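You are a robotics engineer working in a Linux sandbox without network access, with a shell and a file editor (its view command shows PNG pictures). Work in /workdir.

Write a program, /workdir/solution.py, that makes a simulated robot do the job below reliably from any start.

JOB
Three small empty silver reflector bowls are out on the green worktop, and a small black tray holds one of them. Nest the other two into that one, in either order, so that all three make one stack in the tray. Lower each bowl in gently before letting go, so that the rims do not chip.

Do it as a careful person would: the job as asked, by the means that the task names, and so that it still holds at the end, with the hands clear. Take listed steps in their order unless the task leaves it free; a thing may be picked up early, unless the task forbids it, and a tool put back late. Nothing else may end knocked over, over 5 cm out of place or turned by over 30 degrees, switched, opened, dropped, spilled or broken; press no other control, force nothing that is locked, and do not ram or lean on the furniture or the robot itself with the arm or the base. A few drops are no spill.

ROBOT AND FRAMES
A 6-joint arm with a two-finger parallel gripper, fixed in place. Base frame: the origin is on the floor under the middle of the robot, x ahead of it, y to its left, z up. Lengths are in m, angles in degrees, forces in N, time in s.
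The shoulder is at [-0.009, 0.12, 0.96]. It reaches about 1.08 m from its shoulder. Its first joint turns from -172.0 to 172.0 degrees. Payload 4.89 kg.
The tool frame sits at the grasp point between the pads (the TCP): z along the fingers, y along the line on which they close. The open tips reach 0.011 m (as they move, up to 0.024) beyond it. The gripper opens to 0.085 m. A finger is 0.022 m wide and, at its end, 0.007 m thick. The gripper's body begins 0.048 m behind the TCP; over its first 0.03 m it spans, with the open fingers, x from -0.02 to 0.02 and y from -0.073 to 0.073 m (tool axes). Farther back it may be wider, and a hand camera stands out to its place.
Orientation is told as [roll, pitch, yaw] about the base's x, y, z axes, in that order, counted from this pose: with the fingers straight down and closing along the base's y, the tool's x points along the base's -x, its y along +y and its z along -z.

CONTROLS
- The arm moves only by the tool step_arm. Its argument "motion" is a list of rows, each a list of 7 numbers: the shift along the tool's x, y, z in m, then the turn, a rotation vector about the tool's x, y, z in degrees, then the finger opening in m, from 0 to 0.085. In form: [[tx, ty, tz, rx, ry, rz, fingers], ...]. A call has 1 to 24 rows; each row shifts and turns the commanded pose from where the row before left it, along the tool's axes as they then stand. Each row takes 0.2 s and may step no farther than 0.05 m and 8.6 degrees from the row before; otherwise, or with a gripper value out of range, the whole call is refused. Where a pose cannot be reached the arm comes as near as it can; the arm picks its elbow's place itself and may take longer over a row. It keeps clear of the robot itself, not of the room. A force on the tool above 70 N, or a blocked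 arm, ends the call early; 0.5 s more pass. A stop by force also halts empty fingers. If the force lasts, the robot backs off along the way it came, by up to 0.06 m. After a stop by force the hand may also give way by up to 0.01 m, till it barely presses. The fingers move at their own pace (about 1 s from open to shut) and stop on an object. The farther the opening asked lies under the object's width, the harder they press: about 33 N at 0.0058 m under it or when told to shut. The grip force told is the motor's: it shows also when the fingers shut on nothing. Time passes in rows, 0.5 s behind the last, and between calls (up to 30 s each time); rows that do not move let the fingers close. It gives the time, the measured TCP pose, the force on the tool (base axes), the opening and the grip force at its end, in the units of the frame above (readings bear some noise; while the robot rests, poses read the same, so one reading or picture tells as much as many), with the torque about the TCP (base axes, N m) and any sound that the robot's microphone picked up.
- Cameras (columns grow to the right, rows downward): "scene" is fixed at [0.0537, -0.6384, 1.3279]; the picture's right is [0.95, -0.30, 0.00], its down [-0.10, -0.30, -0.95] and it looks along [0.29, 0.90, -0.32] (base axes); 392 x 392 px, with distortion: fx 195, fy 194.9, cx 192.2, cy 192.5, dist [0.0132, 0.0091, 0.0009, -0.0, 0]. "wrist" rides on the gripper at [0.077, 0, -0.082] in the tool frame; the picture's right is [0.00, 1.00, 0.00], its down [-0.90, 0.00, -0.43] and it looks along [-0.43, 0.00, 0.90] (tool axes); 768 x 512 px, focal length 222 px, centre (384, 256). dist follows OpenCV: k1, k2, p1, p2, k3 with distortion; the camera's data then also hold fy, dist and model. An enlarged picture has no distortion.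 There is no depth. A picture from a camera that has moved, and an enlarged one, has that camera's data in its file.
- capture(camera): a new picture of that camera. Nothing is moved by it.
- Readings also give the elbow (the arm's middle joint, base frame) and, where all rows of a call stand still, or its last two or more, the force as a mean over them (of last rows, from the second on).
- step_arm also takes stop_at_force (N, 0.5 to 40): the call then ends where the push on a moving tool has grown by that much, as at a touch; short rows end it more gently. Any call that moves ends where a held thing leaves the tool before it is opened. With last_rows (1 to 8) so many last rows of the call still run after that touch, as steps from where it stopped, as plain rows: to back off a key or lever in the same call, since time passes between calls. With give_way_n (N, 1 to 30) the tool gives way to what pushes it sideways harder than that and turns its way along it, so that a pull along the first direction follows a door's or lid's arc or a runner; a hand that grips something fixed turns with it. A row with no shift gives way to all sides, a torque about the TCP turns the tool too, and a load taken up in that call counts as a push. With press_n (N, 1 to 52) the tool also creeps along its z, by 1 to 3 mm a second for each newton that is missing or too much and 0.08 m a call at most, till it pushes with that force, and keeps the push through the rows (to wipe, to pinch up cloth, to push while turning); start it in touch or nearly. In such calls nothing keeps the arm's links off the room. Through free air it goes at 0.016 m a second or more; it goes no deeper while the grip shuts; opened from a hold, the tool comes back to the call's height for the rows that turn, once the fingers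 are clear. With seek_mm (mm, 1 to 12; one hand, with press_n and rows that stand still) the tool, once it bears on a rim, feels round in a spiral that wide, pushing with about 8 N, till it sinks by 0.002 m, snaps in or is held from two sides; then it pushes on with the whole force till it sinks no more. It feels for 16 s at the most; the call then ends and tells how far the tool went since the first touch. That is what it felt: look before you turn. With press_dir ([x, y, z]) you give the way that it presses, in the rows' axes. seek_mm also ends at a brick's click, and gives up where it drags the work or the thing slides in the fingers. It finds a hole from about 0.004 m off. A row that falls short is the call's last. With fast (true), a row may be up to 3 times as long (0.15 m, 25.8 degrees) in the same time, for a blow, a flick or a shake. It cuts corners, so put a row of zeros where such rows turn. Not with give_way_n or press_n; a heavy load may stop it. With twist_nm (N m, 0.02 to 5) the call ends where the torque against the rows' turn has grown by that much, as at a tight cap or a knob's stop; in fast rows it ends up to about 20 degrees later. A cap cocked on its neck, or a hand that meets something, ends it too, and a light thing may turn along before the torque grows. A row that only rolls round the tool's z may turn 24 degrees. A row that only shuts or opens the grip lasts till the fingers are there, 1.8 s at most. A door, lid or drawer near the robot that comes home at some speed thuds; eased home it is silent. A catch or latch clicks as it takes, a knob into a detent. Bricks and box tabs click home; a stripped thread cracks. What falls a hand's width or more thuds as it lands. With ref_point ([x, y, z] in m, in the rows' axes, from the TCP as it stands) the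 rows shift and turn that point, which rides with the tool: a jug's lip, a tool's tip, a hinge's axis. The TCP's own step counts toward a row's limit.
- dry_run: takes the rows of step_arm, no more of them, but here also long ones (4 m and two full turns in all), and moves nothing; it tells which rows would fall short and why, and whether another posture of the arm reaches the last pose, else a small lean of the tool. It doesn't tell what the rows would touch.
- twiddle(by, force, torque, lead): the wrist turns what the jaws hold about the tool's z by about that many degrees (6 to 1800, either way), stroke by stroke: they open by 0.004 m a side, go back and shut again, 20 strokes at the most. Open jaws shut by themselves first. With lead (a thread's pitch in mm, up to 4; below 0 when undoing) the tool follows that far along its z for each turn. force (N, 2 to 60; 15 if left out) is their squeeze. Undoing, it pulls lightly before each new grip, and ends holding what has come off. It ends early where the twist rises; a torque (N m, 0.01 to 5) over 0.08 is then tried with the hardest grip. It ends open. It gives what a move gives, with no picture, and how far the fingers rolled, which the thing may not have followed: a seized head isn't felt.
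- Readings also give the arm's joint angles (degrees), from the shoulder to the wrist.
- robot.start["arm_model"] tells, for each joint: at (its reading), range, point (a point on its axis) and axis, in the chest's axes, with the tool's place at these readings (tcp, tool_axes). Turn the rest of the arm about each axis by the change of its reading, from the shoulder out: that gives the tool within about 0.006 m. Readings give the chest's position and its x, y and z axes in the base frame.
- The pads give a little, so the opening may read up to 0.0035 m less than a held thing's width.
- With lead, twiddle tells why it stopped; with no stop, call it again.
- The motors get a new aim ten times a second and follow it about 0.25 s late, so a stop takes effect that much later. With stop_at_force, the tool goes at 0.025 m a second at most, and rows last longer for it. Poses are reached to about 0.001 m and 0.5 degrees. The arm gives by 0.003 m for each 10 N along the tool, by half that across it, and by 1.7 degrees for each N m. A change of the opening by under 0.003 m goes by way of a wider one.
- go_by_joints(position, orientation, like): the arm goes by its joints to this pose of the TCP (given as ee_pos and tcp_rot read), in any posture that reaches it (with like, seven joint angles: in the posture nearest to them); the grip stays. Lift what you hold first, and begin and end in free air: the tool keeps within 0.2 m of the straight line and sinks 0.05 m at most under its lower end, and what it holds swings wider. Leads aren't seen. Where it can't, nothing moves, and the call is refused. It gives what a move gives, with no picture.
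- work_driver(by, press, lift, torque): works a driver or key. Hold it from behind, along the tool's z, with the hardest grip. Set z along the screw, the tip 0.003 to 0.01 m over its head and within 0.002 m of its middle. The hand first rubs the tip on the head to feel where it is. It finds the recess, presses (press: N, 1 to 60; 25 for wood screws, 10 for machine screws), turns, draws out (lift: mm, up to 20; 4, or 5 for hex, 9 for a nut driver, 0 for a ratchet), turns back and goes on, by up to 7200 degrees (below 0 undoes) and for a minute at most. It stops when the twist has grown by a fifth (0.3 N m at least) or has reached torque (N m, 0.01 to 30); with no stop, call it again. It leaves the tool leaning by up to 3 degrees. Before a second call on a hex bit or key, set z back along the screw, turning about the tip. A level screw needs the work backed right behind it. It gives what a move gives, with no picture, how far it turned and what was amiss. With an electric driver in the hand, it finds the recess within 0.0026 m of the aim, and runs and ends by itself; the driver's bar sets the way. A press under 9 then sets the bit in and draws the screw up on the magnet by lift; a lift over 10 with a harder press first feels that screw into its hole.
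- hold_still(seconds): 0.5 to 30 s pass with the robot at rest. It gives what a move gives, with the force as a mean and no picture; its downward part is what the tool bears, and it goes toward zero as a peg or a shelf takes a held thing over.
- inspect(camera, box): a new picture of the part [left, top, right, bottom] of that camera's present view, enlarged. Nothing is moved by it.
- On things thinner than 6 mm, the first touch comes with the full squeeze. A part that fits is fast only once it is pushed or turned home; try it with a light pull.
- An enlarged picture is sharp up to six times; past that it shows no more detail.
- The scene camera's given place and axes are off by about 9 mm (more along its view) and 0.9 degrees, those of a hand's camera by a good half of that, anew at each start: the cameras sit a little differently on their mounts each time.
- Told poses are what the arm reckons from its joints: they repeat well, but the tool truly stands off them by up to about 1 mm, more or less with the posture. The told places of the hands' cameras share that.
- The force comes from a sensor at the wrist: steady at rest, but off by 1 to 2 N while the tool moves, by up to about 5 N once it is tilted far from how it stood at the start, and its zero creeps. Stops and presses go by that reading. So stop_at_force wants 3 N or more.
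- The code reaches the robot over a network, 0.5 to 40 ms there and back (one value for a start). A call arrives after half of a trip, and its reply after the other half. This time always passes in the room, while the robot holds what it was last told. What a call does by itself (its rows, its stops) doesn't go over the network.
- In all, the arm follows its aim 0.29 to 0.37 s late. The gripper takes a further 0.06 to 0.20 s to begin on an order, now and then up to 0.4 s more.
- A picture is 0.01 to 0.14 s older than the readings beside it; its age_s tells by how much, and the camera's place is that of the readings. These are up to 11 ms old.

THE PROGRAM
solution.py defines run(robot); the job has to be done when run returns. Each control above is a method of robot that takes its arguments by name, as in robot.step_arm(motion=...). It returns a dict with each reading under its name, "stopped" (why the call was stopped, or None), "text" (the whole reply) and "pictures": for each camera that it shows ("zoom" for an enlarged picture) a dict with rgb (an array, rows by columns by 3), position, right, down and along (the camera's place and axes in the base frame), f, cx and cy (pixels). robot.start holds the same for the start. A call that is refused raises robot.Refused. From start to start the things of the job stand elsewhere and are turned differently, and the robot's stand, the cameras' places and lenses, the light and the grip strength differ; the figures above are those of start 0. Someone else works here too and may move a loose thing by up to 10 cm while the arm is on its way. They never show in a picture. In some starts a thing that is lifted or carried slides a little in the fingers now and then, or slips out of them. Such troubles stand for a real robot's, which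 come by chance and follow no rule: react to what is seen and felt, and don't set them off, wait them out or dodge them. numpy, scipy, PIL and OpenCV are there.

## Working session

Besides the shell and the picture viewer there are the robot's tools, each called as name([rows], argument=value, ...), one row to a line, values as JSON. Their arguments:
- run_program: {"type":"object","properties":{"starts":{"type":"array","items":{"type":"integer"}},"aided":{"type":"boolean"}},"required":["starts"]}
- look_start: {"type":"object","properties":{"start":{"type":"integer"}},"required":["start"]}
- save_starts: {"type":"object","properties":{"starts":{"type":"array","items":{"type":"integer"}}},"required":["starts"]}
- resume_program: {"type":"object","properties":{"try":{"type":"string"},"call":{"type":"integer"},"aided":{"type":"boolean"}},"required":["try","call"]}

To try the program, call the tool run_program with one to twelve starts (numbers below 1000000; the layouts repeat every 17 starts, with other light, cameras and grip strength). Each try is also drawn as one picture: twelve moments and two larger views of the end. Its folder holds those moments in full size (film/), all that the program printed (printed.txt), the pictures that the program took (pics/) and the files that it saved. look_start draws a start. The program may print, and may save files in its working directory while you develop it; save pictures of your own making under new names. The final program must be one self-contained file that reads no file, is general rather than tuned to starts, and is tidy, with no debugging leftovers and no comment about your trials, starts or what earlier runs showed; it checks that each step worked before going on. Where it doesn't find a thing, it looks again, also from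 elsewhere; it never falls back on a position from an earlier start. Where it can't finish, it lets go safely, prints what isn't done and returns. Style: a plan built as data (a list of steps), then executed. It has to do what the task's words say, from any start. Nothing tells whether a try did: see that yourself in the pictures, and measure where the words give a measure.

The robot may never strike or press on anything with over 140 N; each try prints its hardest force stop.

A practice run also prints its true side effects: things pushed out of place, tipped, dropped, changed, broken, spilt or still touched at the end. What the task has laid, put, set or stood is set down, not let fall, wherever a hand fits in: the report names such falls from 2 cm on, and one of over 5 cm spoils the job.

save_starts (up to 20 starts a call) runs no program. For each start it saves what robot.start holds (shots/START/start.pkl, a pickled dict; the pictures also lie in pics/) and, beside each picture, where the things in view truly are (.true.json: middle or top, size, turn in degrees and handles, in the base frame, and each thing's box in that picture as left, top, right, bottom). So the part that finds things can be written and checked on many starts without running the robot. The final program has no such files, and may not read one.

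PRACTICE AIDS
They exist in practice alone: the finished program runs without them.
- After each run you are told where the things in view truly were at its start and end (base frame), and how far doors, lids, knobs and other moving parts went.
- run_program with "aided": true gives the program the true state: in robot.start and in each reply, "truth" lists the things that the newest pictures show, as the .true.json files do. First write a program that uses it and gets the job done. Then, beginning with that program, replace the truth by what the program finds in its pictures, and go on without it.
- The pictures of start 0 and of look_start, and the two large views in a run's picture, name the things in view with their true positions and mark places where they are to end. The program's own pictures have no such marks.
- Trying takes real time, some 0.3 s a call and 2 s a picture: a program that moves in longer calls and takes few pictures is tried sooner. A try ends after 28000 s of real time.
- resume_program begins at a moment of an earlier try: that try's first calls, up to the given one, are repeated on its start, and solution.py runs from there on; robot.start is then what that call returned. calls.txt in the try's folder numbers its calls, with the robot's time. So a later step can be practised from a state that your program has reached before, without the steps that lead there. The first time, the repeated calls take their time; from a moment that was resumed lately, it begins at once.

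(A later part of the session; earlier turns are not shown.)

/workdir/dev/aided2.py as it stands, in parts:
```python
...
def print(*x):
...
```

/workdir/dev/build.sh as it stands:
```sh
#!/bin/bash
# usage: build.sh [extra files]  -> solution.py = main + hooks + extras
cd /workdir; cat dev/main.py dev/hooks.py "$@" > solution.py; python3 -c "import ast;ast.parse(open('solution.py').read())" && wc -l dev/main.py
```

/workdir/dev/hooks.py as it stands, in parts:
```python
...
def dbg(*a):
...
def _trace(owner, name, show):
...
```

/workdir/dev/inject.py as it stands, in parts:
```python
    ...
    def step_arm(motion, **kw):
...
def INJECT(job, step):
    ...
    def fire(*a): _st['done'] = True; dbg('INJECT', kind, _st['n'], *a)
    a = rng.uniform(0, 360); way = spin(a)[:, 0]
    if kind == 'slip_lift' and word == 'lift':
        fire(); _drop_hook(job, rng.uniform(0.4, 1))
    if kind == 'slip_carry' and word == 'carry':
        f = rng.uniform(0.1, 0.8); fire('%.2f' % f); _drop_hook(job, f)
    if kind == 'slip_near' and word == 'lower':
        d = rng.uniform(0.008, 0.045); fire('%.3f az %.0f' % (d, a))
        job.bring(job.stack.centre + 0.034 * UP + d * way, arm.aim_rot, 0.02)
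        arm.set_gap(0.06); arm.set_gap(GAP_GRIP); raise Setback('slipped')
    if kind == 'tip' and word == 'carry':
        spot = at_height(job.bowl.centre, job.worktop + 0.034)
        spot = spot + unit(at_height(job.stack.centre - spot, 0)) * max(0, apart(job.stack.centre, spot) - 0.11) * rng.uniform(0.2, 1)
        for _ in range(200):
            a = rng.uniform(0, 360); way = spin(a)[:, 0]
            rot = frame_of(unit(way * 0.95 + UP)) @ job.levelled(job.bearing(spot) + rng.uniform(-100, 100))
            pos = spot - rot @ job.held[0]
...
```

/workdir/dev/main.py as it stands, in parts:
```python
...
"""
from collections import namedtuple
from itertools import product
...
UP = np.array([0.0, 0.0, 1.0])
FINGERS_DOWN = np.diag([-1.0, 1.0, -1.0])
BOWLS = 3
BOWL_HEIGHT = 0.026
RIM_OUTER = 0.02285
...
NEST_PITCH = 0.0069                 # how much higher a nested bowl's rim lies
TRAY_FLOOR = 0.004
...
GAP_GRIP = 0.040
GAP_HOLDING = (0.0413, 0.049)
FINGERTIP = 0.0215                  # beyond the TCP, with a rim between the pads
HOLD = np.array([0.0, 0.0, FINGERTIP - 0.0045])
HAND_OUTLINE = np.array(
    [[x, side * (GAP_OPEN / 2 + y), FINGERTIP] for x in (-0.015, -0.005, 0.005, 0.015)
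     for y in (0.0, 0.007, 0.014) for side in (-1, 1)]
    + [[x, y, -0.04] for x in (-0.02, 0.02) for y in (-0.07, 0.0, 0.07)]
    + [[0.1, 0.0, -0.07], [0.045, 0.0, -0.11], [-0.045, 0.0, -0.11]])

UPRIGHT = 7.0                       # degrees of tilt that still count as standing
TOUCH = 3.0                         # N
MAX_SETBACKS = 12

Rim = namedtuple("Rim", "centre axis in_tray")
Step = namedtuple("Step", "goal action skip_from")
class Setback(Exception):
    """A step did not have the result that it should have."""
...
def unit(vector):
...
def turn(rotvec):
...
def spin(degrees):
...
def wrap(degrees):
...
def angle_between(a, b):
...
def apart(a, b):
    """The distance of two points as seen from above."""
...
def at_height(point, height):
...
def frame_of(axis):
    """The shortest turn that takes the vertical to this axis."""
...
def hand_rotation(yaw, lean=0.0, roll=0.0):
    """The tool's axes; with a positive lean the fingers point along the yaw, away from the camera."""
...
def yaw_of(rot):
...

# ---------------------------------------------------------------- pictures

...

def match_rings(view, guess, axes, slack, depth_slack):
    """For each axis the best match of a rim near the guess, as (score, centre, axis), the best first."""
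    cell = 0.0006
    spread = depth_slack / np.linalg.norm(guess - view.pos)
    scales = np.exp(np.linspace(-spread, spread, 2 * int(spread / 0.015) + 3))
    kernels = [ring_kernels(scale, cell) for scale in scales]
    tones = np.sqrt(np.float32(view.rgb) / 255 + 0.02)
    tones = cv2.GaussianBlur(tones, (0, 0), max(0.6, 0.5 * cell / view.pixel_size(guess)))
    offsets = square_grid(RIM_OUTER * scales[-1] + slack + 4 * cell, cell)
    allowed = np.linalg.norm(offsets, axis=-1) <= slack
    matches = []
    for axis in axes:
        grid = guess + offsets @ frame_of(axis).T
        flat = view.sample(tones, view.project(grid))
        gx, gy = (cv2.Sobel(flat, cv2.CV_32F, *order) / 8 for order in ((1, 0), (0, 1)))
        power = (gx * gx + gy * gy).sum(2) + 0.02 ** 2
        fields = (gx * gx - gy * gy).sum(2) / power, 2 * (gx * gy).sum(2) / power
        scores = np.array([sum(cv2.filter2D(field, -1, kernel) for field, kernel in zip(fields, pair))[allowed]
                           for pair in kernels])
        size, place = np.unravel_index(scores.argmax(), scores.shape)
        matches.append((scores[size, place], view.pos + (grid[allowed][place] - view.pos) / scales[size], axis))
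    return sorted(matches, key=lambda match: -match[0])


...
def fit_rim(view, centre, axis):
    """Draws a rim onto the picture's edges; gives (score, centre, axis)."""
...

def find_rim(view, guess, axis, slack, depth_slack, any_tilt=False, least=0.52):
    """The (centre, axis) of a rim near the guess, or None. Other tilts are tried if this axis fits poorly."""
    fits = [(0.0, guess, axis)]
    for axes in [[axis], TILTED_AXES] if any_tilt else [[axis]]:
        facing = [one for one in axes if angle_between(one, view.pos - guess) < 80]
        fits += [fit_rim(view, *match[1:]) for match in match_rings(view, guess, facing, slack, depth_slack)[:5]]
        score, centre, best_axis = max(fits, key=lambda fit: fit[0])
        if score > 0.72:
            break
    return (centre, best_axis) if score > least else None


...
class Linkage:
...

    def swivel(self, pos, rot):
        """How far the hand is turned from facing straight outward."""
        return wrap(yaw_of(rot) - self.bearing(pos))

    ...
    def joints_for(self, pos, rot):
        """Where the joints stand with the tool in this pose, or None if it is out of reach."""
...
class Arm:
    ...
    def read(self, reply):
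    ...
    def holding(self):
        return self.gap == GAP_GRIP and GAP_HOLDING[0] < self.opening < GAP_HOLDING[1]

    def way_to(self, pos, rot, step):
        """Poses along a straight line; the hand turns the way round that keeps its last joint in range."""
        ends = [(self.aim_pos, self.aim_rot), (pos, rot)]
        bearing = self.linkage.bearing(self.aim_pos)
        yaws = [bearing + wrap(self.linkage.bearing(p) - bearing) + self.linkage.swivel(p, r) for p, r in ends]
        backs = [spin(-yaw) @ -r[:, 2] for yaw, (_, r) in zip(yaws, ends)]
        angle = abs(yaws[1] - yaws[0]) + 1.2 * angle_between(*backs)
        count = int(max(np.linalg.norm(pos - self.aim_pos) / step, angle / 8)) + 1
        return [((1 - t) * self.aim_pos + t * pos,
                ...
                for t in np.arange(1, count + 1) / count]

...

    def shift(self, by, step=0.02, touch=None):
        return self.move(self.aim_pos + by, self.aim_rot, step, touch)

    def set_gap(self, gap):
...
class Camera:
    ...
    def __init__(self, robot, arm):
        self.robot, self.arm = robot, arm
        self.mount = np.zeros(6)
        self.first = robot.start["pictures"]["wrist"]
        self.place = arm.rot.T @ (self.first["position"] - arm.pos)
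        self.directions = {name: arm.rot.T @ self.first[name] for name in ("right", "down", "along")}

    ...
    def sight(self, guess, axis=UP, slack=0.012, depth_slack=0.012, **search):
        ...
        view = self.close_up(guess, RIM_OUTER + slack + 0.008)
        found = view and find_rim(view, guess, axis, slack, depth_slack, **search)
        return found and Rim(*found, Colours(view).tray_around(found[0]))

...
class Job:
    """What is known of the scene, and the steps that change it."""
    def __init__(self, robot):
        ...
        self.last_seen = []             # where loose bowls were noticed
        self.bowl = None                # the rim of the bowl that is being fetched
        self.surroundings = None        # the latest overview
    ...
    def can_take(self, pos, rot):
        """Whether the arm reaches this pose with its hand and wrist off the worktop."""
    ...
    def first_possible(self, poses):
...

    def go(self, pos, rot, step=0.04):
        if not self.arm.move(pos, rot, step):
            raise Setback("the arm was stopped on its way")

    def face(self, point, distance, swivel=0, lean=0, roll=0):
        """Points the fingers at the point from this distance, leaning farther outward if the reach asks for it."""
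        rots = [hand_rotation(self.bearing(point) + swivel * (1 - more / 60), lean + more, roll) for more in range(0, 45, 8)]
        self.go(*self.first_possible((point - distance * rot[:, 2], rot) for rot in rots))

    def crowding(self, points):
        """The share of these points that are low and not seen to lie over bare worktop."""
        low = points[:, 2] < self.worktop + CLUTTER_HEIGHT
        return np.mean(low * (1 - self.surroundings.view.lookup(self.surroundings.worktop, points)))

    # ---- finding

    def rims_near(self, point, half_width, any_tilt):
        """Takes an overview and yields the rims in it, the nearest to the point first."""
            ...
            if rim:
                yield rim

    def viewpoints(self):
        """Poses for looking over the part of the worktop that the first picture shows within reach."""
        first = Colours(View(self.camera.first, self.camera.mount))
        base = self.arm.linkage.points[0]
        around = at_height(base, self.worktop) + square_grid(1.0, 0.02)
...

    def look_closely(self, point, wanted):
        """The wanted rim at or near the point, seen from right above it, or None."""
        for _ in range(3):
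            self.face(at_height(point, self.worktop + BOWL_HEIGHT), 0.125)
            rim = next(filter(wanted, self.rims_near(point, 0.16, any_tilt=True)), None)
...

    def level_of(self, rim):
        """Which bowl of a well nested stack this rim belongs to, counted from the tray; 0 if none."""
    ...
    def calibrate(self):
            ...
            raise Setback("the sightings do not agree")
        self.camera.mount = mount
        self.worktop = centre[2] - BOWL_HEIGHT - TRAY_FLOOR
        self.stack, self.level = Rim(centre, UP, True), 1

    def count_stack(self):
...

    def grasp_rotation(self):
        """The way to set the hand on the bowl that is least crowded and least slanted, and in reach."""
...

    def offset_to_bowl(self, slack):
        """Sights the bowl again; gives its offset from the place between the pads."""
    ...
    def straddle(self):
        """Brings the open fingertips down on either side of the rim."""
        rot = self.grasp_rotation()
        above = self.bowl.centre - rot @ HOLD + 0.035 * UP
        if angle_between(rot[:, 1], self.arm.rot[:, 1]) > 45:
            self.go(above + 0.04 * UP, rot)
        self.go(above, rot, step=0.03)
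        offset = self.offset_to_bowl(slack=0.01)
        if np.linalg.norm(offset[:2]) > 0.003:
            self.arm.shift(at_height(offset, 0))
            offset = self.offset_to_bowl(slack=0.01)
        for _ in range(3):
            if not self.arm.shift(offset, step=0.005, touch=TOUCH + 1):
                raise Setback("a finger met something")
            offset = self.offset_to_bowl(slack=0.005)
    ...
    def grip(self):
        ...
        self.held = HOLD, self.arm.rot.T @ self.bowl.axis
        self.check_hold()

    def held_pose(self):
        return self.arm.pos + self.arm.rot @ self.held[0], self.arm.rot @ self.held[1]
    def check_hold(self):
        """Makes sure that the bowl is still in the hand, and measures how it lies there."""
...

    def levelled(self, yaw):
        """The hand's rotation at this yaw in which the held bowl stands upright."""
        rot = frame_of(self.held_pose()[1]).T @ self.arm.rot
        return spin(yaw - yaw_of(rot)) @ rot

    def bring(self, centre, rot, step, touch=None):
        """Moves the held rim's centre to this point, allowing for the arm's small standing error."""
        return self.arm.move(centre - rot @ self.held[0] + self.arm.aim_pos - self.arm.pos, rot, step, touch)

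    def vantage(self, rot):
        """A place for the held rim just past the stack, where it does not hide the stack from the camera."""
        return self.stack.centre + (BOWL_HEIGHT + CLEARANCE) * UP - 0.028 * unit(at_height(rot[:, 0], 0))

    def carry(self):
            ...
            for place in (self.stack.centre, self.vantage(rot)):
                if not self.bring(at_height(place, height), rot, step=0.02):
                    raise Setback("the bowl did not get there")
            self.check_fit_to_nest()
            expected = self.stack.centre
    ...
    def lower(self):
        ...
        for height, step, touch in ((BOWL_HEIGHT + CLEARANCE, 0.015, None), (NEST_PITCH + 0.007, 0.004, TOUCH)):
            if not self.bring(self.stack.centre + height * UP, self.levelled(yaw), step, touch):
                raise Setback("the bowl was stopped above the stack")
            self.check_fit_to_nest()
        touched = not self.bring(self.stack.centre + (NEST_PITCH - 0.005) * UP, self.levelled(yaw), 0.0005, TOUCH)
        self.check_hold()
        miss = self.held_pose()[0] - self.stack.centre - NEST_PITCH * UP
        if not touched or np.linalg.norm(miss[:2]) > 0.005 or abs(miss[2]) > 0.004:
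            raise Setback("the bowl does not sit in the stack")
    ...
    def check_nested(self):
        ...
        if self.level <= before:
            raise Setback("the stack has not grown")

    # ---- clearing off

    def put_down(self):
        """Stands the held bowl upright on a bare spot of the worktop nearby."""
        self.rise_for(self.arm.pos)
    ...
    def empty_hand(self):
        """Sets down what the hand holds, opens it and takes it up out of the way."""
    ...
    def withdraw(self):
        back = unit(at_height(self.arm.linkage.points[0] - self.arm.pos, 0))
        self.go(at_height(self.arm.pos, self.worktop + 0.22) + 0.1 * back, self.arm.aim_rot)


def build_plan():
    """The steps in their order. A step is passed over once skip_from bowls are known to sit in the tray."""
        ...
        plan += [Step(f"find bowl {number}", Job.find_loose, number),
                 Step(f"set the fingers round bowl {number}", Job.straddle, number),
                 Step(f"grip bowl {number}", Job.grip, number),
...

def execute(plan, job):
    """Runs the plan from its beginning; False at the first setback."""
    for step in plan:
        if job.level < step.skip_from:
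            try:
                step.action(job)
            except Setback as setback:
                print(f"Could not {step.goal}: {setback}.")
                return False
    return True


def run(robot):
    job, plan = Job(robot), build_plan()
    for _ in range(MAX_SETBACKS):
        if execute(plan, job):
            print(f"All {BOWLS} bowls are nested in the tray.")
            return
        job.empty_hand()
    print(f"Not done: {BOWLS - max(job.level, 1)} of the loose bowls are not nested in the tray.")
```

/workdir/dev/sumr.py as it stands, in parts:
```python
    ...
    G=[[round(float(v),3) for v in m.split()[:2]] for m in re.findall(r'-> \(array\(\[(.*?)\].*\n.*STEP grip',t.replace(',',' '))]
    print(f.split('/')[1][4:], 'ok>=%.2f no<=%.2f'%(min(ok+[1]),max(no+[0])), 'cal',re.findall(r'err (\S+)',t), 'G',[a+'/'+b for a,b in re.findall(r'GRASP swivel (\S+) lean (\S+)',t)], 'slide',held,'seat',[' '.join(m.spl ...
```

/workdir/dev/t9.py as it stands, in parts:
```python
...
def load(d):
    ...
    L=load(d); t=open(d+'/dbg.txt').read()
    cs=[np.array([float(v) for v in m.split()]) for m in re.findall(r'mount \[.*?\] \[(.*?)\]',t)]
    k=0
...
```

```bash
cd /workdir && python3 - <<'E'
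import re
p='dev/main.py'; s=open(p).read()
def rep(a,b,n=1):
    global s
    assert s.count(a)==n,(s.count(a),a)
    s=s.replace(a,b)

rep("from collections import namedtuple","from collections import Counter, namedtuple")
rep("""GAP_HOLDING = (0.0413, 0.049)
""","""GAP_COLLAR = 0.009
""")
rep("""HOLD = np.array([0.0, 0.0, FINGERTIP - 0.0045])
""","""HOLD = np.array([0.0, 0.0, FINGERTIP - 0.0045])
COLLAR_HOLD = np.array([0.008, 0.0, FINGERTIP])             # at the corner of the fingertips
""")
rep("""MAX_SETBACKS = 12
""","""MAX_REPEATS = 5                     # of one and the same setback
""")

# floor constraint
rep("def match_rings(view, guess, axes, slack, depth_slack):\n    \"\"\"For each axis the best match of a rim near the guess, as (score, centre, axis), the best first.\"\"\"",
    "def match_rings(view, guess, axes, slack, depth_slack, floor=-np.inf):\n    \"\"\"For each axis the best match of a rim near the guess and above the floor, as (score, centre, axis); best first.\"\"\"")
rep("""        size, place = np.unravel_index(scores.argmax(), scores.shape)
        matches.append((scores[size, place], view.pos + (grid[allowed][place] - view.pos) / scales[size], axis))
""","""        centres = view.pos + (grid[allowed] - view.pos) / scales[:, None, None]
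        scores[centres[..., 2] - RIM_OUTER * np.linalg.norm(axis[:2]) < floor] = -1
        best = np.unravel_index(scores.argmax(), scores.shape)
        matches.append((scores[best], centres[best], axis))
""")
rep("def find_rim(view, guess, axis, slack, depth_slack, any_tilt=False, least=0.52):","def find_rim(view, guess, axis, slack, depth_slack, floor=-np.inf, any_tilt=False, least=0.52):")
rep("""        fits += [fit_rim(view, *match[1:]) for match in match_rings(view, guess, facing, slack, depth_slack)[:5]]
""","""        fits += [fit_rim(view, *match[1:]) for match in match_rings(view, guess, facing, slack, depth_slack, floor)[:5]]
""")
rep("""        self.mount = np.zeros(6)
        self.first""","""        self.mount = np.zeros(6)
        self.floor = -np.inf            # no part of a rim is sought below this height
        self.first""")
rep("find_rim(view, guess, axis, slack, depth_slack, **search)","find_rim(view, guess, axis, slack, depth_slack, self.floor, **search)")
rep("""        self.camera.mount = mount
        self.worktop = centre[2] - BOWL_HEIGHT - TRAY_FLOOR
""","""        self.worktop = centre[2] - BOWL_HEIGHT - TRAY_FLOOR
        self.camera.mount, self.camera.floor = mount, self.worktop - 0.002
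""")

# arm
rep("""        return self.gap == GAP_GRIP and GAP_HOLDING[0] < self.opening < GAP_HOLDING[1]
""","""        return 0.0013 < self.opening - self.gap < 0.009 and self.gap <= GAP_GRIP
""")
a=s.index("    def way_to("); b=s.index("    def shift(")
s=s[:a]+'''    def way_to(self, pos, rot, step, bow=0.0):
        """Poses along a line that bulges toward the base by bow; the hand turns the way that its last joint allows."""
        ends = [(self.aim_pos, self.aim_rot), (pos, rot)]
        bearing = self.linkage.bearing(self.aim_pos)
        yaws = [bearing + wrap(self.linkage.bearing(p) - bearing) + self.linkage.swivel(p, r) for p, r in ends]
        backs = [spin(-yaw) @ -r[:, 2] for yaw, (_, r) in zip(yaws, ends)]
        angle = abs(yaws[1] - yaws[0]) + 1.2 * angle_between(*backs)
        count = int(max((np.linalg.norm(pos - self.aim_pos) + np.pi * bow) / step, angle / 8)) + 1
        return [((1 - t) * self.aim_pos + t * pos - np.sin(np.pi * t) * bow * self.linkage.outward(pos),
                 spin((1 - t) * yaws[0] + t * yaws[1]) @ frame_of(unit((1 - t) * backs[0] + t * backs[1])) @ FINGERS_DOWN)
                for t in np.arange(1, count + 1) / count]

    def move(self, pos, rot, step=0.04, touch=None, bow=0.0):
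        """Goes there by so much a row; False if a touch or anything else stopped it on the way."""
        way = self.way_to(pos, rot, step, bow) + [(pos, rot)]        # a last row at rest, to settle
        guard = {"stop_at_force": touch} if touch else {}
        for first in range(0, len(way), 24):
            poses = [(self.aim_pos, self.aim_rot)] + way[first:first + 24]
            rows = [[*r.T @ (next_p - p), *np.degrees(Rotation.from_matrix(r.T @ next_r).as_rotvec()), self.gap]
                    for (p, r), (next_p, next_r) in zip(poses, poses[1:])]
            reply = self.robot.step_arm(motion=np.array(rows).tolist(), **guard)
            self.read(reply)
            self.aim_pos, self.aim_rot = poses[-1]
            if reply["stopped"] or np.linalg.norm(self.pos - self.aim_pos) > 0.008:
                self.aim_pos, self.aim_rot = self.pos, self.rot
                return False
        return True

'''+s[b:]
rep('''    def swivel(self, pos, rot):''','''    def outward(self, point):
        return unit(at_height(point - self.points[0], 0))

    def swivel(self, pos, rot):''')

# job: moving + finding
rep("""        self.bowl = None                # the rim""","""        self.unclear = []               # silver spots in which no rim could be made out
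        self.tried = []                 # the hand's rotations in grasps that have not led to a nested bowl
        self.bowl = None                # the rim""")
a=s.index("    def go(self, pos, rot"); b=s.index("    def crowding(")
s=s[:a]+'''    def go(self, pos, rot, step=0.04):
        """Goes there straight, or in a bow if the straight way would leave the arm's reach."""
        bows = (bow for bow in (0.0, 0.06, 0.12, 0.18)
                if all(self.arm.linkage.joints_for(*pose) is not None for pose in self.arm.way_to(pos, rot, step, bow)))
        if not self.arm.move(pos, rot, step, bow=next(bows, 0.0)):
            raise Setback("the arm was stopped on its way")

    def face(self, point, distance, swivel=0, lean=0, roll=0):
        """Points the fingers at the point from this distance, slanting outward if the reach asks for it."""
        rot = hand_rotation(self.bearing(point) + swivel, lean, roll)
        rots = [turn(np.radians(slant) * np.cross(self.arm.linkage.outward(point), UP)) @ rot for slant in range(0, 50, 8)]
        self.go(*self.first_possible((point - distance * rot[:, 2], rot) for rot in rots))

'''+s[b:]
rep("""            if rim:
                yield rim

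""","""            if rim:
                yield rim
            elif all(apart(spot, known) > 0.04 for known in self.unclear):
                self.unclear.append(spot)

""")
a=s.index("    def look_closely("); b=s.index("    def level_of(")
s=s[:a]+'''    def second_looks(self):
        """Unclear spots, each from three sides: a bowl on its side shows its rim to only some of them."""
        spots, self.unclear = [spot for spot in self.unclear if apart(spot, self.arm.linkage.points[0]) < 1.05], []
        return product(spots, (-120, 120, 0))

    def leads(self, wanted, places):
        """Yields (place, swivel) worth a close look: these places first, then what a look all over turns up."""
        self.unclear = []
        while places:
            yield places.pop(0), 0
        yield from self.second_looks()
        self.unclear = []
        for pose in self.viewpoints():
            self.go(*pose)
            rims = list(self.rims_near(self.arm.pos, 0.36, any_tilt=False))
            self.last_seen += [rim.centre for rim in rims if not (rim.in_tray or wanted(rim))
                               and all(apart(rim.centre, known) > 0.035 for known in self.last_seen)]
            yield from ((rim.centre, 0) for rim in rims if wanted(rim))
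        yield from self.second_looks()

    def find(self, wanted, places):
        """A wanted rim, measured from right above it."""
        for place, swivel in self.leads(wanted, places):
            for _ in range(3):
                try:
                    self.face(at_height(place, self.worktop + BOWL_HEIGHT), 0.125, swivel)
                except Setback:
                    break
                rim = next(filter(wanted, self.rims_near(place, 0.16, any_tilt=True)), None)
                if rim is None:
                    break
                if apart(rim.centre, place) < 0.03:
                    return rim
                place = rim.centre
        raise Setback("it is nowhere to be seen")

'''+s[b:]

# grasping
a=s.index("    def grasp_rotation("); b=s.index("    def offset_to_bowl(")
s=s[:a]+'''    def turn_over(self):
        """Takes a bowl that lies upside down by the collar at its foot; put down from there, it lies on its side."""
        centre, axis, _ = self.bowl
        if angle_between(axis, UP) > 2 * UPRIGHT or centre[2] > self.worktop + BOWL_HEIGHT / 3:
            return
        collar = at_height(centre, self.worktop + BOWL_HEIGHT - 0.002)
        rots = [hand_rotation(self.bearing(centre) + swivel, 42) for swivel in range(-90, 91, 30)]
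        rots.sort(key=lambda rot: self.awkwardness(collar - rot @ COLLAR_HOLD, rot))
        pos, rot = self.first_possible((collar - rot @ COLLAR_HOLD, rot) for rot in rots)
        self.tried.append(rot)
        self.go(pos + 0.05 * UP, rot)
        if not self.arm.shift(pos - self.arm.pos, step=0.005, touch=TOUCH + 1):
            raise Setback("a finger met something")
        self.arm.set_gap(GAP_COLLAR)
        self.held = rot.T @ (centre - pos), rot.T @ -UP
        raise Setback("it lay upside down")

    def grasp_rotation(self):
        """The way to set the hand across the rim that is the least awkward and in reach."""
        centre, axis, _ = self.bowl
        upright = angle_between(axis, UP) < UPRIGHT
        frame = frame_of(UP if upright else axis)
        options = []
        for swivel, lean in product(range(-180, 180, 15), range(-70, 36, 7)):
            rot = frame @ hand_rotation(self.bearing(centre) + swivel, lean)
            if angle_between(-rot[:, 2], UP) < 45 and abs(rot[2, 1]) < 0.4:
                options.append((self.awkwardness(centre - rot @ HOLD, rot) + abs(lean) / 25, rot))
        for _, rot in sorted(options, key=lambda option: option[0]):
            stack_rot = spin(self.bearing(self.stack.centre) - yaw_of(rot)) @ rot
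            needed = [(centre - rot @ HOLD, rot), (centre - rot @ HOLD + 0.075 * UP, rot)]
            needed += [(self.vantage(stack_rot) - stack_rot @ HOLD, stack_rot)] if upright else []
            if all(self.can_take(*pose) for pose in needed):
                self.tried.append(rot)
                return rot
        raise Setback("no grasp on the bowl is in reach")

'''+s[b:]
rep('''    # ---- finding
''','''    def awkwardness(self, pos, rot):
        """Counts against a pose of the hand: what stands in its way, its swivel, and grasps like it that failed."""
        failures = sum(np.trace(rot.T @ earlier) > 2.8 for earlier in self.tried)
        return 12 * self.crowding(pos + HAND_OUTLINE @ rot.T) + abs(self.arm.linkage.swivel(pos, rot)) / 90 + failures

    # ---- finding
''')
a=s.index("        rot = self.grasp_rotation()"); b=s.index("        for _ in range(3):\n            if not self.arm.shift(offset")
s=s[:a]+'''        rot = self.grasp_rotation()
        back = unit(UP - rot[2, 1] * rot[:, 1])
        above = self.bowl.centre - rot @ HOLD + 0.035 * back
        if angle_between(rot[:, 1], self.arm.rot[:, 1]) > 45:
            self.go(above + 0.04 * UP, rot)
        self.go(above, rot, step=0.03)
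        offset = self.offset_to_bowl(slack=0.01)
        aside = offset - (offset @ back) * back
        if np.linalg.norm(aside) > 0.003:
            self.arm.shift(aside)
            offset = self.offset_to_bowl(slack=0.01)
'''+s[b:]

a=s.index("    def levelled("); b=s.index("    def vantage(")
s=s[:a]+'''    def levelled(self, yaw):
        """The hand's rotation at this yaw in which the held bowl stands upright, or as nearly as the hand can slant."""
        rot = frame_of(self.held_pose()[1]).T @ self.arm.rot
        slant = angle_between(-rot[:, 2], UP)
        if slant > MAX_SLANT:
            rot = turn(np.radians(slant - MAX_SLANT) * unit(np.cross(UP, rot[:, 2]))) @ rot
        return spin(yaw - yaw_of(rot)) @ rot

    def hand_for(self, centre, rot):
        """Where to aim the hand for the held rim to come to this point, allowing for the arm's small standing error."""
        return centre - rot @ self.held[0] + self.arm.aim_pos - self.arm.pos, rot

'''+s[b:]
rep("UPRIGHT = 7.0 ","MAX_SLANT = 48.0                    # degrees; beyond it the wrist comes too near the worktop\nUPRIGHT = 7.0 ")
rep('''                if not self.bring(at_height(place, height), rot, step=0.02):
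                    raise Setback("the bowl did not get there")
''','''                self.go(*self.hand_for(at_height(place, height), rot), step=0.02)
''')
rep("self.bring(self.stack.centre + height * UP, self.levelled(yaw), step, touch)","self.arm.move(*self.hand_for(self.stack.centre + height * UP, self.levelled(yaw)), step, touch)")
rep("""        touched = not self.bring(self.stack.centre + (NEST_PITCH - 0.005) * UP, self.levelled(yaw), 0.0005, TOUCH)
        self.check_hold()
        miss = self.held_pose()[0] - self.stack.centre - NEST_PITCH * UP
""","""        seat = self.stack.centre + NEST_PITCH * UP
        touched = not self.arm.move(*self.hand_for(seat - 0.005 * UP, self.levelled(yaw)), 0.0005, TOUCH)
        self.check_hold()
        miss = self.held_pose()[0] - seat
""")
rep("""            raise Setback("the stack has not grown")
""","""            raise Setback("the stack has not grown")
        self.tried = []
""")
rep("""        self.check_hold()
        if self.bring(at_height(self.held_pose()[0], below[2] + 0.006), rot, 0.005, TOUCH):
""","""        if self.arm.move(pos + 0.006 * UP, rot, 0.005, TOUCH):
""")
rep('''        """Stands the held bowl upright on a bare spot of the worktop nearby."""''','''        """Sets the held bowl down on a bare spot of the worktop nearby, as upright as can be."""''')
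rep("""        back = unit(at_height(self.arm.linkage.points[0] - self.arm.pos, 0))
        self.go(at_height(self.arm.pos, self.worktop + 0.22) + 0.1 * back, self.arm.aim_rot)
""","""        away = at_height(self.arm.pos, self.worktop + 0.22) - 0.1 * self.arm.linkage.outward(self.arm.pos)
        self.go(away, self.arm.aim_rot)
""")
rep("""                 Step(f"set the fingers round""","""                 Step(f"make sure that bowl {number} is not upside down", Job.turn_over, number),
                 Step(f"set the fingers round""")
a=s.index("def execute(")
s=s[:a]+'''def execute(plan, job):
    """Runs the plan from its beginning; tells what went wrong at the first setback, or None if there is none."""
    for step in plan:
        if job.level < step.skip_from:
            try:
                step.action(job)
            except (Setback, job.arm.robot.Refused) as setback:
                return f"Could not {step.goal}: {setback}."
    return None


def run(robot):
    job, plan, setbacks = Job(robot), build_plan(), Counter()
    while max(setbacks.values(), default=0) < MAX_REPEATS:
        setback = execute(plan, job)
        if setback is None:
            print(f"All {BOWLS} bowls are nested in the tray.")
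            return
        print(setback)
        setbacks[setback] += 1
        job.empty_hand()
    print(f"Not done: {BOWLS - max(job.level, 1)} of the loose bowls are not nested in the tray.")
'''
open(p,'w').write(s)
E
sed -i 's/job.bring(job.stack.centre + 0.034 \* UP + d \* way, arm.aim_rot, 0.02)/arm.move(*job.hand_for(job.stack.centre + 0.034 * UP + d * way, arm.aim_rot), 0.02)/' dev/inject.py
cat >> dev/hooks.py <<'E'
_trace(Arm, 'move', lambda a, k, o, t: k.get('bow') and dbg('  BOW', k['bow']))
E
cat > dev/resume.py <<'E'

# ======================= dev: resume support =======================
_init0 = Job.__init__
def _init(job, robot):
    import types
    now = robot.start
    s0 = _pickle.loads(RES['start']); robot.start = s0
    _init0(job, robot)
    job.arm.read(now); job.arm.aim_pos, job.arm.aim_rot = job.arm.pos, job.arm.rot
    job.camera.mount = np.array(RES['mount']); job.worktop = RES['worktop']; job.camera.floor = job.worktop - 0.002
    job.level = RES['level']; job.stack = Rim(np.array(RES['stack']), UP, True); job.last_seen = [job.arm.pos.copy()]
Job.__init__ = _init
E
dev/build.sh; python3 -c "
import sys; sys.path.insert(0,'dev'); import main"; sed -n 60,70p runs/009_start124/calls.txt
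```

```text
841 dev/main.py
60 60.5 s inspect
61 62.1 s step_arm
62 63.3 s step_arm
63 64.6 s step_arm
64 65.8 s step_arm
65 67.1 s step_arm
66 67.1 s capture
67 67.2 s inspect
68 68.5 s step_arm
69 68.5 s capture
70 68.6 s inspect
```

save_starts(starts=[116,122,123,124])

```text
shots/116: start.pkl, pics/000_scene.true.json, pics/000_wrist.true.json
shots/122: start.pkl, pics/000_scene.true.json, pics/000_wrist.true.json
shots/123: start.pkl, pics/000_scene.true.json, pics/000_wrist.true.json
shots/124: start.pkl, pics/000_scene.true.json, pics/000_wrist.true.json
```

```bash
cd /workdir && cat > dev/mkres.py <<'E'
# usage: mkres.py run_dir call  -> dev/res_data.py with the state known at that call
import sys, re, pickle, base64, numpy as np, cv2
run, call = sys.argv[1], int(sys.argv[2]); st = run.split('start')[1]
s = pickle.load(open(f'shots/{st}/start.pkl', 'rb'))
t = open(f'runs/{run}/dbg.txt').read(); t = t[:t.index('#%d ' % call)]
log = pickle.load(open(f'runs/{run}/log.pkl', 'rb'))
mount = [e['mount'] for e in log if 'mount' in e][-1]
cal = [float(v) for v in re.search(r'mount \[.*?\] \[(.*?)\]', t).group(1).split()]
level = int(re.findall(r'LEVEL (\d)', t)[-1])
s = {k: v for k, v in s.items() if k != 'text'}; w = dict(s['pictures']['wrist']); w['rgb'] = cv2.imencode('.jpg', w['rgb'])[1].tobytes()
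w = {k: (v.tolist() if isinstance(v, np.ndarray) else v) for k, v in w.items()}; s['pictures'] = {'wrist': w}
open('dev/res_data.py', 'w').write('RES = %r\n' % dict(start=s, mount=mount.tolist(), worktop=cal[2] - 0.03, level=level, stack=[cal[0], cal[1], cal[2] + 0.0069 * (level - 1)]))
E
cat > dev/resume.py <<'E'

# ======================= dev: resume support =======================
_init0 = Job.__init__
def _init(job, robot):
    now = robot.start; s0 = RES['start']; w = s0['pictures']['wrist']
    w['rgb'] = cv2.imdecode(np.frombuffer(w['rgb'], np.uint8), 1)
    for k in ('position', 'right', 'down', 'along'): w[k] = np.array(w[k])
    robot.start = s0
    _init0(job, robot)
    job.arm.read(now); job.arm.aim_pos, job.arm.aim_rot = job.arm.pos, job.arm.rot
    job.camera.mount = np.array(RES['mount']); job.worktop = RES['worktop']; job.camera.floor = job.worktop - 0.002
    job.level = RES['level']; job.stack = Rim(np.array(RES['stack']), UP, True); job.last_seen = [job.arm.pos.copy()]
Job.__init__ = _init
E
sleep 2; python3 dev/mkres.py 009_start124 64 && dev/build.sh dev/res_data.py dev/resume.py && grep -c "array(" dev/res_data.py
```

```text
841 dev/main.py
0
```

resume_program(try="009_start124", call=64)

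```text
start 124: the program ran to its end; ended at 169 s after 74 calls; force stops 0; side effects: none; picture: runs/011_start124/film.png
truly, at the start (base frame, m): reflector middle [0.746, 0.586, 0.773], turned 121.0 degrees; reflector middle [0.65, 0.58, 0.777], turned -45.0 degrees; reflector middle [0.555, 0.561, 0.773], turned 161.0 degrees
truly, at the end (base frame, m): reflector middle [0.651, 0.58, 0.784], turned 127.0 degrees; reflector middle [0.651, 0.58, 0.777], turned -46.0 degrees; reflector middle [0.651, 0.58, 0.791], turned 155.0 degrees; bit box middle [0.651, 0.58, 0.771], turned -45.0 degrees; yellow-ringed torch plug slider middle [0.831, 0.615, 0.789], slid to 0.0 (shut 0.0, open 0.016); green-ringed torch middle [0.813, 0.722, 0.783], turned -47.0 degrees; unscrewed torch middle [0.735, 0.792, 0.783], turned -44.0 degrees; yellow-ringed torch middle [0.873, 0.661, 0.783], turned 138.0 degrees; yellow-ringed torch switch middle [0.887, 0.678, 0.804], slid to -0.0 (shut 0.0, open 0.005); unscrewed torch middle [0.675, 0.852, 0.783], turned -49.0 degrees; lens ring middle [0.871, 0.777, 0.791], turned -47.0 degrees; unscrewed torch middle [0.615, 0.912, 0.783], turned -41.0 degrees; wiping cloth middle [0.97, 0.526, 0.761], its own corners [[0.874, 0.523, 0.761], [0.969, 0.439, 0.763], [1.059, 0.525, 0.764], [0.965, 0.61, 0.762]], 100% lying open; lens ring middle [0.927, 0.721, 0.791], turned 138.0 degrees
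truly, parts that move: yellow-ringed torch plug slider slides from 0 (shut) to 16 (open) mm: 0 at the start, 0 to 0 on the way, 0 at the end; yellow-ringed torch switch slides from 0 (shut) to 5 (open) mm: -0 at the start, -0 to -0 on the way, -0 at the end; tester power switch turns from -12 (shut) to 12 (open) degrees: -12 at the start, -12 to -12 on the way, -12 at the end; torch plug slider slides from 0 (shut) to 16 (open) mm: 0 at the start, 0 to 0 on the way, 0 at the end; green-ringed torch plug slider slides from 0 (shut) to 16 (open) mm: 0 at the start, 0 to 0 on the way, 0 at the end
Could not make sure that bowl 3 is not upside down: it lay upside down.
Could not carry bowl 3 to the tray: the place is out of reach.
All 3 bowls are nested in the tray.
```

```bash
cd /workdir && ls runs | tail -3 && grep -v "rim OK\|inspect\|capture" runs/011_start124/dbg.txt | cut -c1-200 | head -70
```

```text
009_start124
009_start125
011_start124
[   0.0] STEP count the bowls in the tray
[  67.1]    #1 step 3  [0.6495, 0.5806, 0.9116] [0.0, 0.0, 44.5] F [-0.1, 0.1, -1.1] gap 0.0623 0.1  
[  67.1]   sight [0.6555 0.5863 0.7868] -> (array([0.6499, 0.5803, 0.7978]), 'tilt 0.6 az -31', True) cpu 0.2
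[  67.1]   LEVEL 2 rise 7.0 tilt 0.6
[  67.1] STEP find bowl 3
[  68.4]    #4 step 2  [0.6302, 0.5764, 0.9115] [0.0, 0.0, 45.6] F [0.7, -0.3, -0.4] gap 0.0623 0.1  
[  68.4]   sight [0.6572 0.5851 0.7868] -> (array([0.6499, 0.5804, 0.7976]), 'tilt 0.5 az -20', True) cpu 0.2
[  68.4]   sight [0.5402 0.4951 0.7868] -> (array([0.5446, 0.4967, 0.7627]), 'tilt 0.8 az -131', False) cpu 0.2
[  70.4]    #8 step 4  [0.5453, 0.4964, 0.9114] [0.0, -0.1, 45.6] F [0.2, 0.6, -0.3] gap 0.0623 0.0  
[  70.4]   sight [0.5386 0.4937 0.7868] -> (array([0.544 , 0.4964, 0.7616]), 'tilt 1.8 az -142', False) cpu 0.2
[  70.4] STEP make sure that bowl 3 is not upside down
[  72.9]    #11 step 8  [0.5384, 0.4903, 0.8565] [-0.2, -42.0, 45.9] F [1.3, -0.5, -1.8] gap 0.0623 0.1  
[  76.0]    #12 step 12 4.0 [0.5384, 0.4903, 0.8054] [-0.1, -42.0, 45.9] F [0.9, -0.5, -1.4] gap 0.0623 0.1  
[  78.2]    #13 step 1  [0.5384, 0.4903, 0.8081] [-0.3, -42.0, 46.0] F [0.5, -0.4, 3.9] gap 0.0145 18.1  
[  78.2] SETBACK it lay upside down
[  80.3]    #14 step 7  [0.5382, 0.49, 0.8739] [-0.3, -41.7, 46.1] F [0.4, -0.4, -2.1] gap 0.0145 19.1  
[  82.0]    #16 step 2  [0.5381, 0.49, 0.8769] [-0.3, -41.7, 46.1] F [0.5, -0.5, -1.5] gap 0.0145 18.0  
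[  87.3]    #17 step 23  [0.4971, 0.6255, 0.8412] [-0.1, 48.0, 112.3] F [0.3, 0.4, -1.7] gap 0.0145 18.2  
[  89.8]    #18 step 9 3.0 [0.4975, 0.626, 0.8008] [-0.1, 47.9, 112.3] F [0.0, 0.8, -1.4] gap 0.0145 18.5  
[  94.8]    #19 step 22 3.0 [0.4968, 0.6261, 0.7903] [-0.1, 48.0, 112.3] F [0.6, 0.8, -1.1] gap 0.0145 18.3 stopped in row 22: the force on the tool changed by as much as was ask 
[  94.8]   PUTDOWN [0.5137 0.585  0.7819] cpu 0.7
[  96.5]    #20 step 1  [0.4968, 0.6261, 0.7903] [-0.1, 48.0, 112.3] F [0.8, 0.8, -1.0] gap 0.0628 0.1  
[  98.3]    #21 step 6  [0.4967, 0.6261, 0.8716] [0.0, 48.0, 112.3] F [-0.1, 1.2, -1.8] gap 0.0628 0.1  
[  98.3] STEP count the bowls in the tray
[ 102.4]    #22 step 17  [0.6502, 0.5803, 0.9125] [-0.1, 0.1, 44.5] F [0.0, -0.3, -0.3] gap 0.0628 0.0  
[ 102.4]   sight [0.6559 0.5863 0.7868] -> (array([0.65  , 0.5803, 0.7979]), 'tilt 0.6 az -31', True) cpu 0.2
[ 102.4]   LEVEL 2 rise 7.1 tilt 0.6
[ 102.4] STEP find bowl 3
[ 104.3]    #25 step 5  [0.5139, 0.5852, 0.9123] [-0.2, -0.1, 51.9] F [0.3, 0.0, 0.0] gap 0.0628 0.1  
[ 104.3]   sight [0.5107 0.588  0.7868] -> (array([0.5133, 0.5865, 0.7806]), 'tilt 60.1 az -75', False) cpu 5.8
[ 104.3] STEP make sure that bowl 3 is not upside down
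[ 104.3] STEP set the fingers round bowl 3
[ 104.3]   GRASP swivel 59 lean 39 cpu 0.0
[ 113.9]    #28 step 15  [0.5124, 0.5749, 0.8688] [-7.4, -38.8, 113.6] F [0.8, -0.3, 0.7] gap 0.0628 0.1  
[ 115.2]    #29 step 3  [0.5123, 0.5748, 0.8285] [-7.4, -38.8, 113.5] F [1.1, -0.4, 0.6] gap 0.0628 0.0  
[ 115.2]   sight [0.5133 0.5865 0.7806] -> (array([0.5131, 0.5869, 0.7796]), 'tilt 60.5 az -75', False) cpu 0.1
[ 117.8]    #31 step 9 4.0 [0.516, 0.5763, 0.793] [-7.4, -38.8, 113.5] F [1.0, -0.2, 1.1] gap 0.0628 0.0  
[ 117.8]   sight [0.5131 0.5869 0.7796] -> (array([0.5131, 0.5871, 0.7796]), 'tilt 60.0 az -75', True) cpu 0.1
[ 117.8] STEP grip bowl 3
[ 120.0]    #33 step 1  [0.5159, 0.5762, 0.7932] [-7.4, -38.8, 113.6] F [1.1, -0.8, 1.1] gap 0.0437 12.1  
[ 120.0]   sight [0.5137 0.5868 0.7801] -> (array([0.5131, 0.5873, 0.7801]), 'tilt 58.8 az -76', False) cpu 0.1
[ 120.0]   HELD [-0.6  0.4  0.4] tilt 58.8 inhand 19.5
[ 120.0] STEP lift bowl 3
[ 122.0]    #35 step 6  [0.5155, 0.5763, 0.8451] [-7.5, -38.8, 113.6] F [0.5, -0.4, 0.9] gap 0.0437 12.3  
[ 122.0]   sight [0.5127 0.5875 0.832 ] -> (array([0.5131, 0.5873, 0.8316]), 'tilt 59.0 az -76', True) cpu 0.1
[ 122.0]   HELD [-0.2  0.1  0.6] tilt 59.0 inhand 19.6
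[ 122.0] STEP carry bowl 3 to the tray
[ 122.0] SETBACK the place is out of reach
[ 123.3]    #37 step 2  [0.5154, 0.5763, 0.8449] [-7.4, -38.8, 113.6] F [1.0, -0.6, 0.5] gap 0.0437 12.4  
[ 124.9]    #39 step 2  [0.5155, 0.5764, 0.846] [-7.5, -38.8, 113.6] F [0.9, -0.3, 0.4] gap 0.0437 12.1  
[ 129.2]    #40 step 18  [0.5177, 0.5915, 0.8496] [1.4, 19.8, 52.5] F [0.3, 0.0, 0.3] gap 0.0437 12.1  
[ 131.7]    #41 step 9 3.0 [0.5186, 0.5923, 0.8099] [1.4, 19.8, 52.5] F [0.2, -0.1, 1.2] gap 0.0437 12.1  
[ 135.4]    #42 step 22 3.0 [0.5179, 0.5929, 0.8033] [1.4, 19.8, 52.5] F [-0.4, 0.0, 1.4] gap 0.0437 11.8 stopped in row 16: the force on the tool changed by as much as was ask 
[ 135.4]   PUTDOWN [0.5139 0.5886 0.7867] cpu 0.6
[ 136.7]    #43 step 1  [0.5179, 0.5929, 0.8034] [1.4, 19.8, 52.5] F [-0.2, 0.0, 0.8] gap 0.0621 0.0  
[ 138.3]    #44 step 5  [0.5174, 0.5919, 0.8702] [1.4, 19.8, 52.5] F [0.0, 0.3, 0.3] gap 0.0621 0.0  
[ 138.3] STEP count the bowls in the tray
[ 140.0]    #45 step 5  [0.6499, 0.5794, 0.9118] [0.1, -0.2, 44.6] F [0.3, -0.2, -0.4] gap 0.0621 0.0  
[ 140.0]   sight [0.656  0.5863 0.7868] -> (array([0.6501, 0.5804, 0.7979]), 'tilt 0.6 az -26', True) cpu 0.2
[ 140.0]   LEVEL 2 rise 7.1 tilt 0.6
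[ 140.0] STEP find bowl 3
[ 141.9]    #48 step 5  [0.5138, 0.5875, 0.9114] [0.0, 0.0, 52.2] F [0.6, -0.3, 0.2] gap 0.0621 0.1  
[ 141.9]   sight [0.5169 0.5916 0.7868] -> (array([0.5142, 0.5881, 0.7868]), 'tilt 0.1 az -106', False) cpu 0.2
[ 141.9] STEP make sure that bowl 3 is not upside down
[ 141.9] STEP set the fingers round bowl 3
[ 141.9]   GRASP swivel 0 lean 0 cpu 0.1
[ 143.7]    #51 step 4  [0.5138, 0.5874, 0.8384] [0.0, 0.0, 52.2] F [0.4, -0.7, 0.0] gap 0.0621 0.1  
[ 143.7]   sight [0.5142 0.5881 0.7868] -> (array([0.5142, 0.5883, 0.7862]), 'tilt 0.0 az 56', False) cpu 0.1
[ 146.3]    #53 step 9 4.0 [0.5143, 0.5882, 0.8027] [0.0, 0.0, 52.2] F [0.4, -0.2, 0.3] gap 0.0621 0.0  
[ 146.3]   sight [0.5142 0.5883 0.7862] -> (array([0.514 , 0.5882, 0.7863]), 'tilt 0.0 az 44', False) cpu 0.1
```

View /workdir/runs/011_start124/film.png

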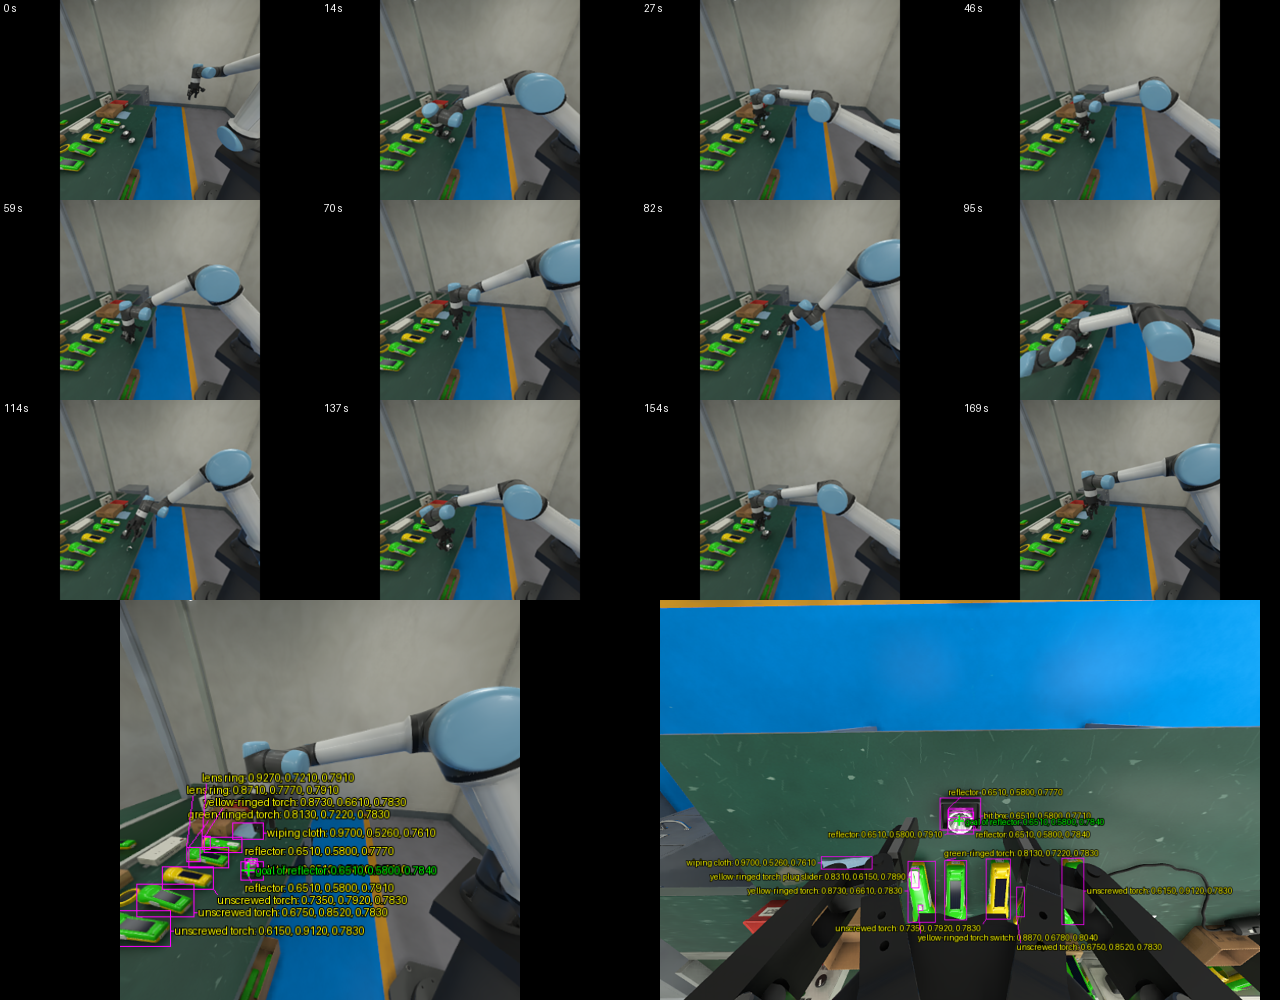

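```bash
cd /workdir
python3 dev/mkres.py 009_start116 37 && dev/build.sh dev/res_data.py dev/resume.py
```

```text
841 dev/main.py
```

resume_program(try="009_start116", call=37)

```text
start 116: the program ran to its end; ended at 184 s after 106 calls; force stops 0; side effects: none; picture: runs/012_start116/film.png
truly, at the start (base frame, m): reflector middle [0.527, 0.622, 0.773], turned 102.0 degrees; reflector middle [0.687, 0.665, 0.773], turned 5.0 degrees
truly, at the end (base frame, m): reflector middle [0.723, 0.58, 0.791], turned 112.0 degrees; reflector middle [0.723, 0.58, 0.777], turned -44.0 degrees; reflector middle [0.723, 0.58, 0.784], turned -160.0 degrees; bit box middle [0.723, 0.579, 0.771], turned -45.0 degrees; yellow-ringed torch plug slider middle [0.902, 0.614, 0.789], slid to 0.0 (shut 0.0, open 0.016); green-ringed torch middle [0.884, 0.721, 0.783], turned -47.0 degrees; unscrewed torch middle [0.806, 0.792, 0.783], turned -44.0 degrees; yellow-ringed torch middle [0.944, 0.661, 0.783], turned 138.0 degrees; yellow-ringed torch switch middle [0.958, 0.677, 0.804], slid to -0.0 (shut 0.0, open 0.005); unscrewed torch middle [0.746, 0.852, 0.783], turned -49.0 degrees; lens ring middle [0.942, 0.776, 0.791], turned -47.0 degrees; unscrewed torch middle [0.686, 0.912, 0.783], turned -41.0 degrees
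truly, parts that move: yellow-ringed torch switch slides from 0 (shut) to 5 (open) mm: -0 at the start, -0 to -0 on the way, -0 at the end; yellow-ringed torch plug slider slides from 0 (shut) to 16 (open) mm: 0 at the start, 0 to 0 on the way, 0 at the end; torch plug slider slides from 0 (shut) to 16 (open) mm: 0 at the start, 0 to 0 on the way, 0 at the end; green-ringed torch plug slider slides from 0 (shut) to 16 (open) mm: 0 at the start, 0 to 0 on the way, 0 at the end; tester power switch turns from -12 (shut) to 12 (open) degrees: -12 at the start, -12 to -12 on the way, -12 at the end
Could not set the fingers round bowl 2: a finger met something.
Could not set the fingers round bowl 2: a finger met something.
Could not set the fingers round bowl 2: a finger met something.
Could not set the fingers round bowl 2: a finger met something.
All 3 bowls are nested in the tray.
```

```bash
cd /workdir && python3 dev/mkres.py 009_start122 42 && dev/build.sh dev/res_data.py dev/resume.py
```

```text
841 dev/main.py
```

resume_program(try="009_start122", call=42)

```text
start 122: the program ran to its end; ended at 227 s after 129 calls; force stops 0; side effects: none; picture: runs/013_start122/film.png
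truly, at the start (base frame, m): reflector middle [0.622, 0.68, 0.773], turned -88.0 degrees; reflector middle [0.686, 0.615, 0.777], turned -45.0 degrees; reflector middle [0.895, 0.5, 0.773], turned -104.0 degrees
truly, at the end (base frame, m): reflector middle [0.688, 0.618, 0.784], turned 124.0 degrees; reflector middle [0.688, 0.618, 0.777], turned -43.0 degrees; reflector middle [0.688, 0.618, 0.791], turned -90.0 degrees; bit box middle [0.687, 0.618, 0.771], turned -43.0 degrees; yellow-ringed torch plug slider middle [0.866, 0.65, 0.789], slid to 0.0 (shut 0.0, open 0.016); green-ringed torch middle [0.848, 0.757, 0.783], turned -47.0 degrees; unscrewed torch middle [0.77, 0.828, 0.783], turned -44.0 degrees; yellow-ringed torch middle [0.908, 0.697, 0.783], turned 138.0 degrees; yellow-ringed torch switch middle [0.923, 0.713, 0.804], slid to -0.0 (shut 0.0, open 0.005); unscrewed torch middle [0.71, 0.888, 0.783], turned -49.0 degrees; lens ring middle [0.907, 0.812, 0.791], turned -47.0 degrees; unscrewed torch middle [0.65, 0.948, 0.783], turned -41.0 degrees; wiping cloth middle [1.006, 0.561, 0.761], its own corners [[0.909, 0.558, 0.761], [1.004, 0.475, 0.763], [1.095, 0.561, 0.764], [1.001, 0.645, 0.762]], 100% lying open; lens ring middle [0.962, 0.757, 0.791], turned 138.0 degrees
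truly, parts that move: yellow-ringed torch switch slides from 0 (shut) to 5 (open) mm: -0 at the start, -0 to -0 on the way, -0 at the end; yellow-ringed torch plug slider slides from 0 (shut) to 16 (open) mm: 0 at the start, 0 to 0 on the way, 0 at the end; green-ringed torch plug slider slides from 0 (shut) to 16 (open) mm: 0 at the start, 0 to 0 on the way, 0 at the end
Could not set the fingers round bowl 2: a finger met something.
Could not set the fingers round bowl 2: a finger met something.
Could not set the fingers round bowl 2: the bowl is no longer there.
Could not carry bowl 2 to the tray: the place is out of reach.
All 3 bowls are nested in the tray.
```

```bash
cd /workdir && python3 dev/mkres.py 009_start123 68 && dev/build.sh dev/res_data.py dev/resume.py
```

```text
841 dev/main.py
```

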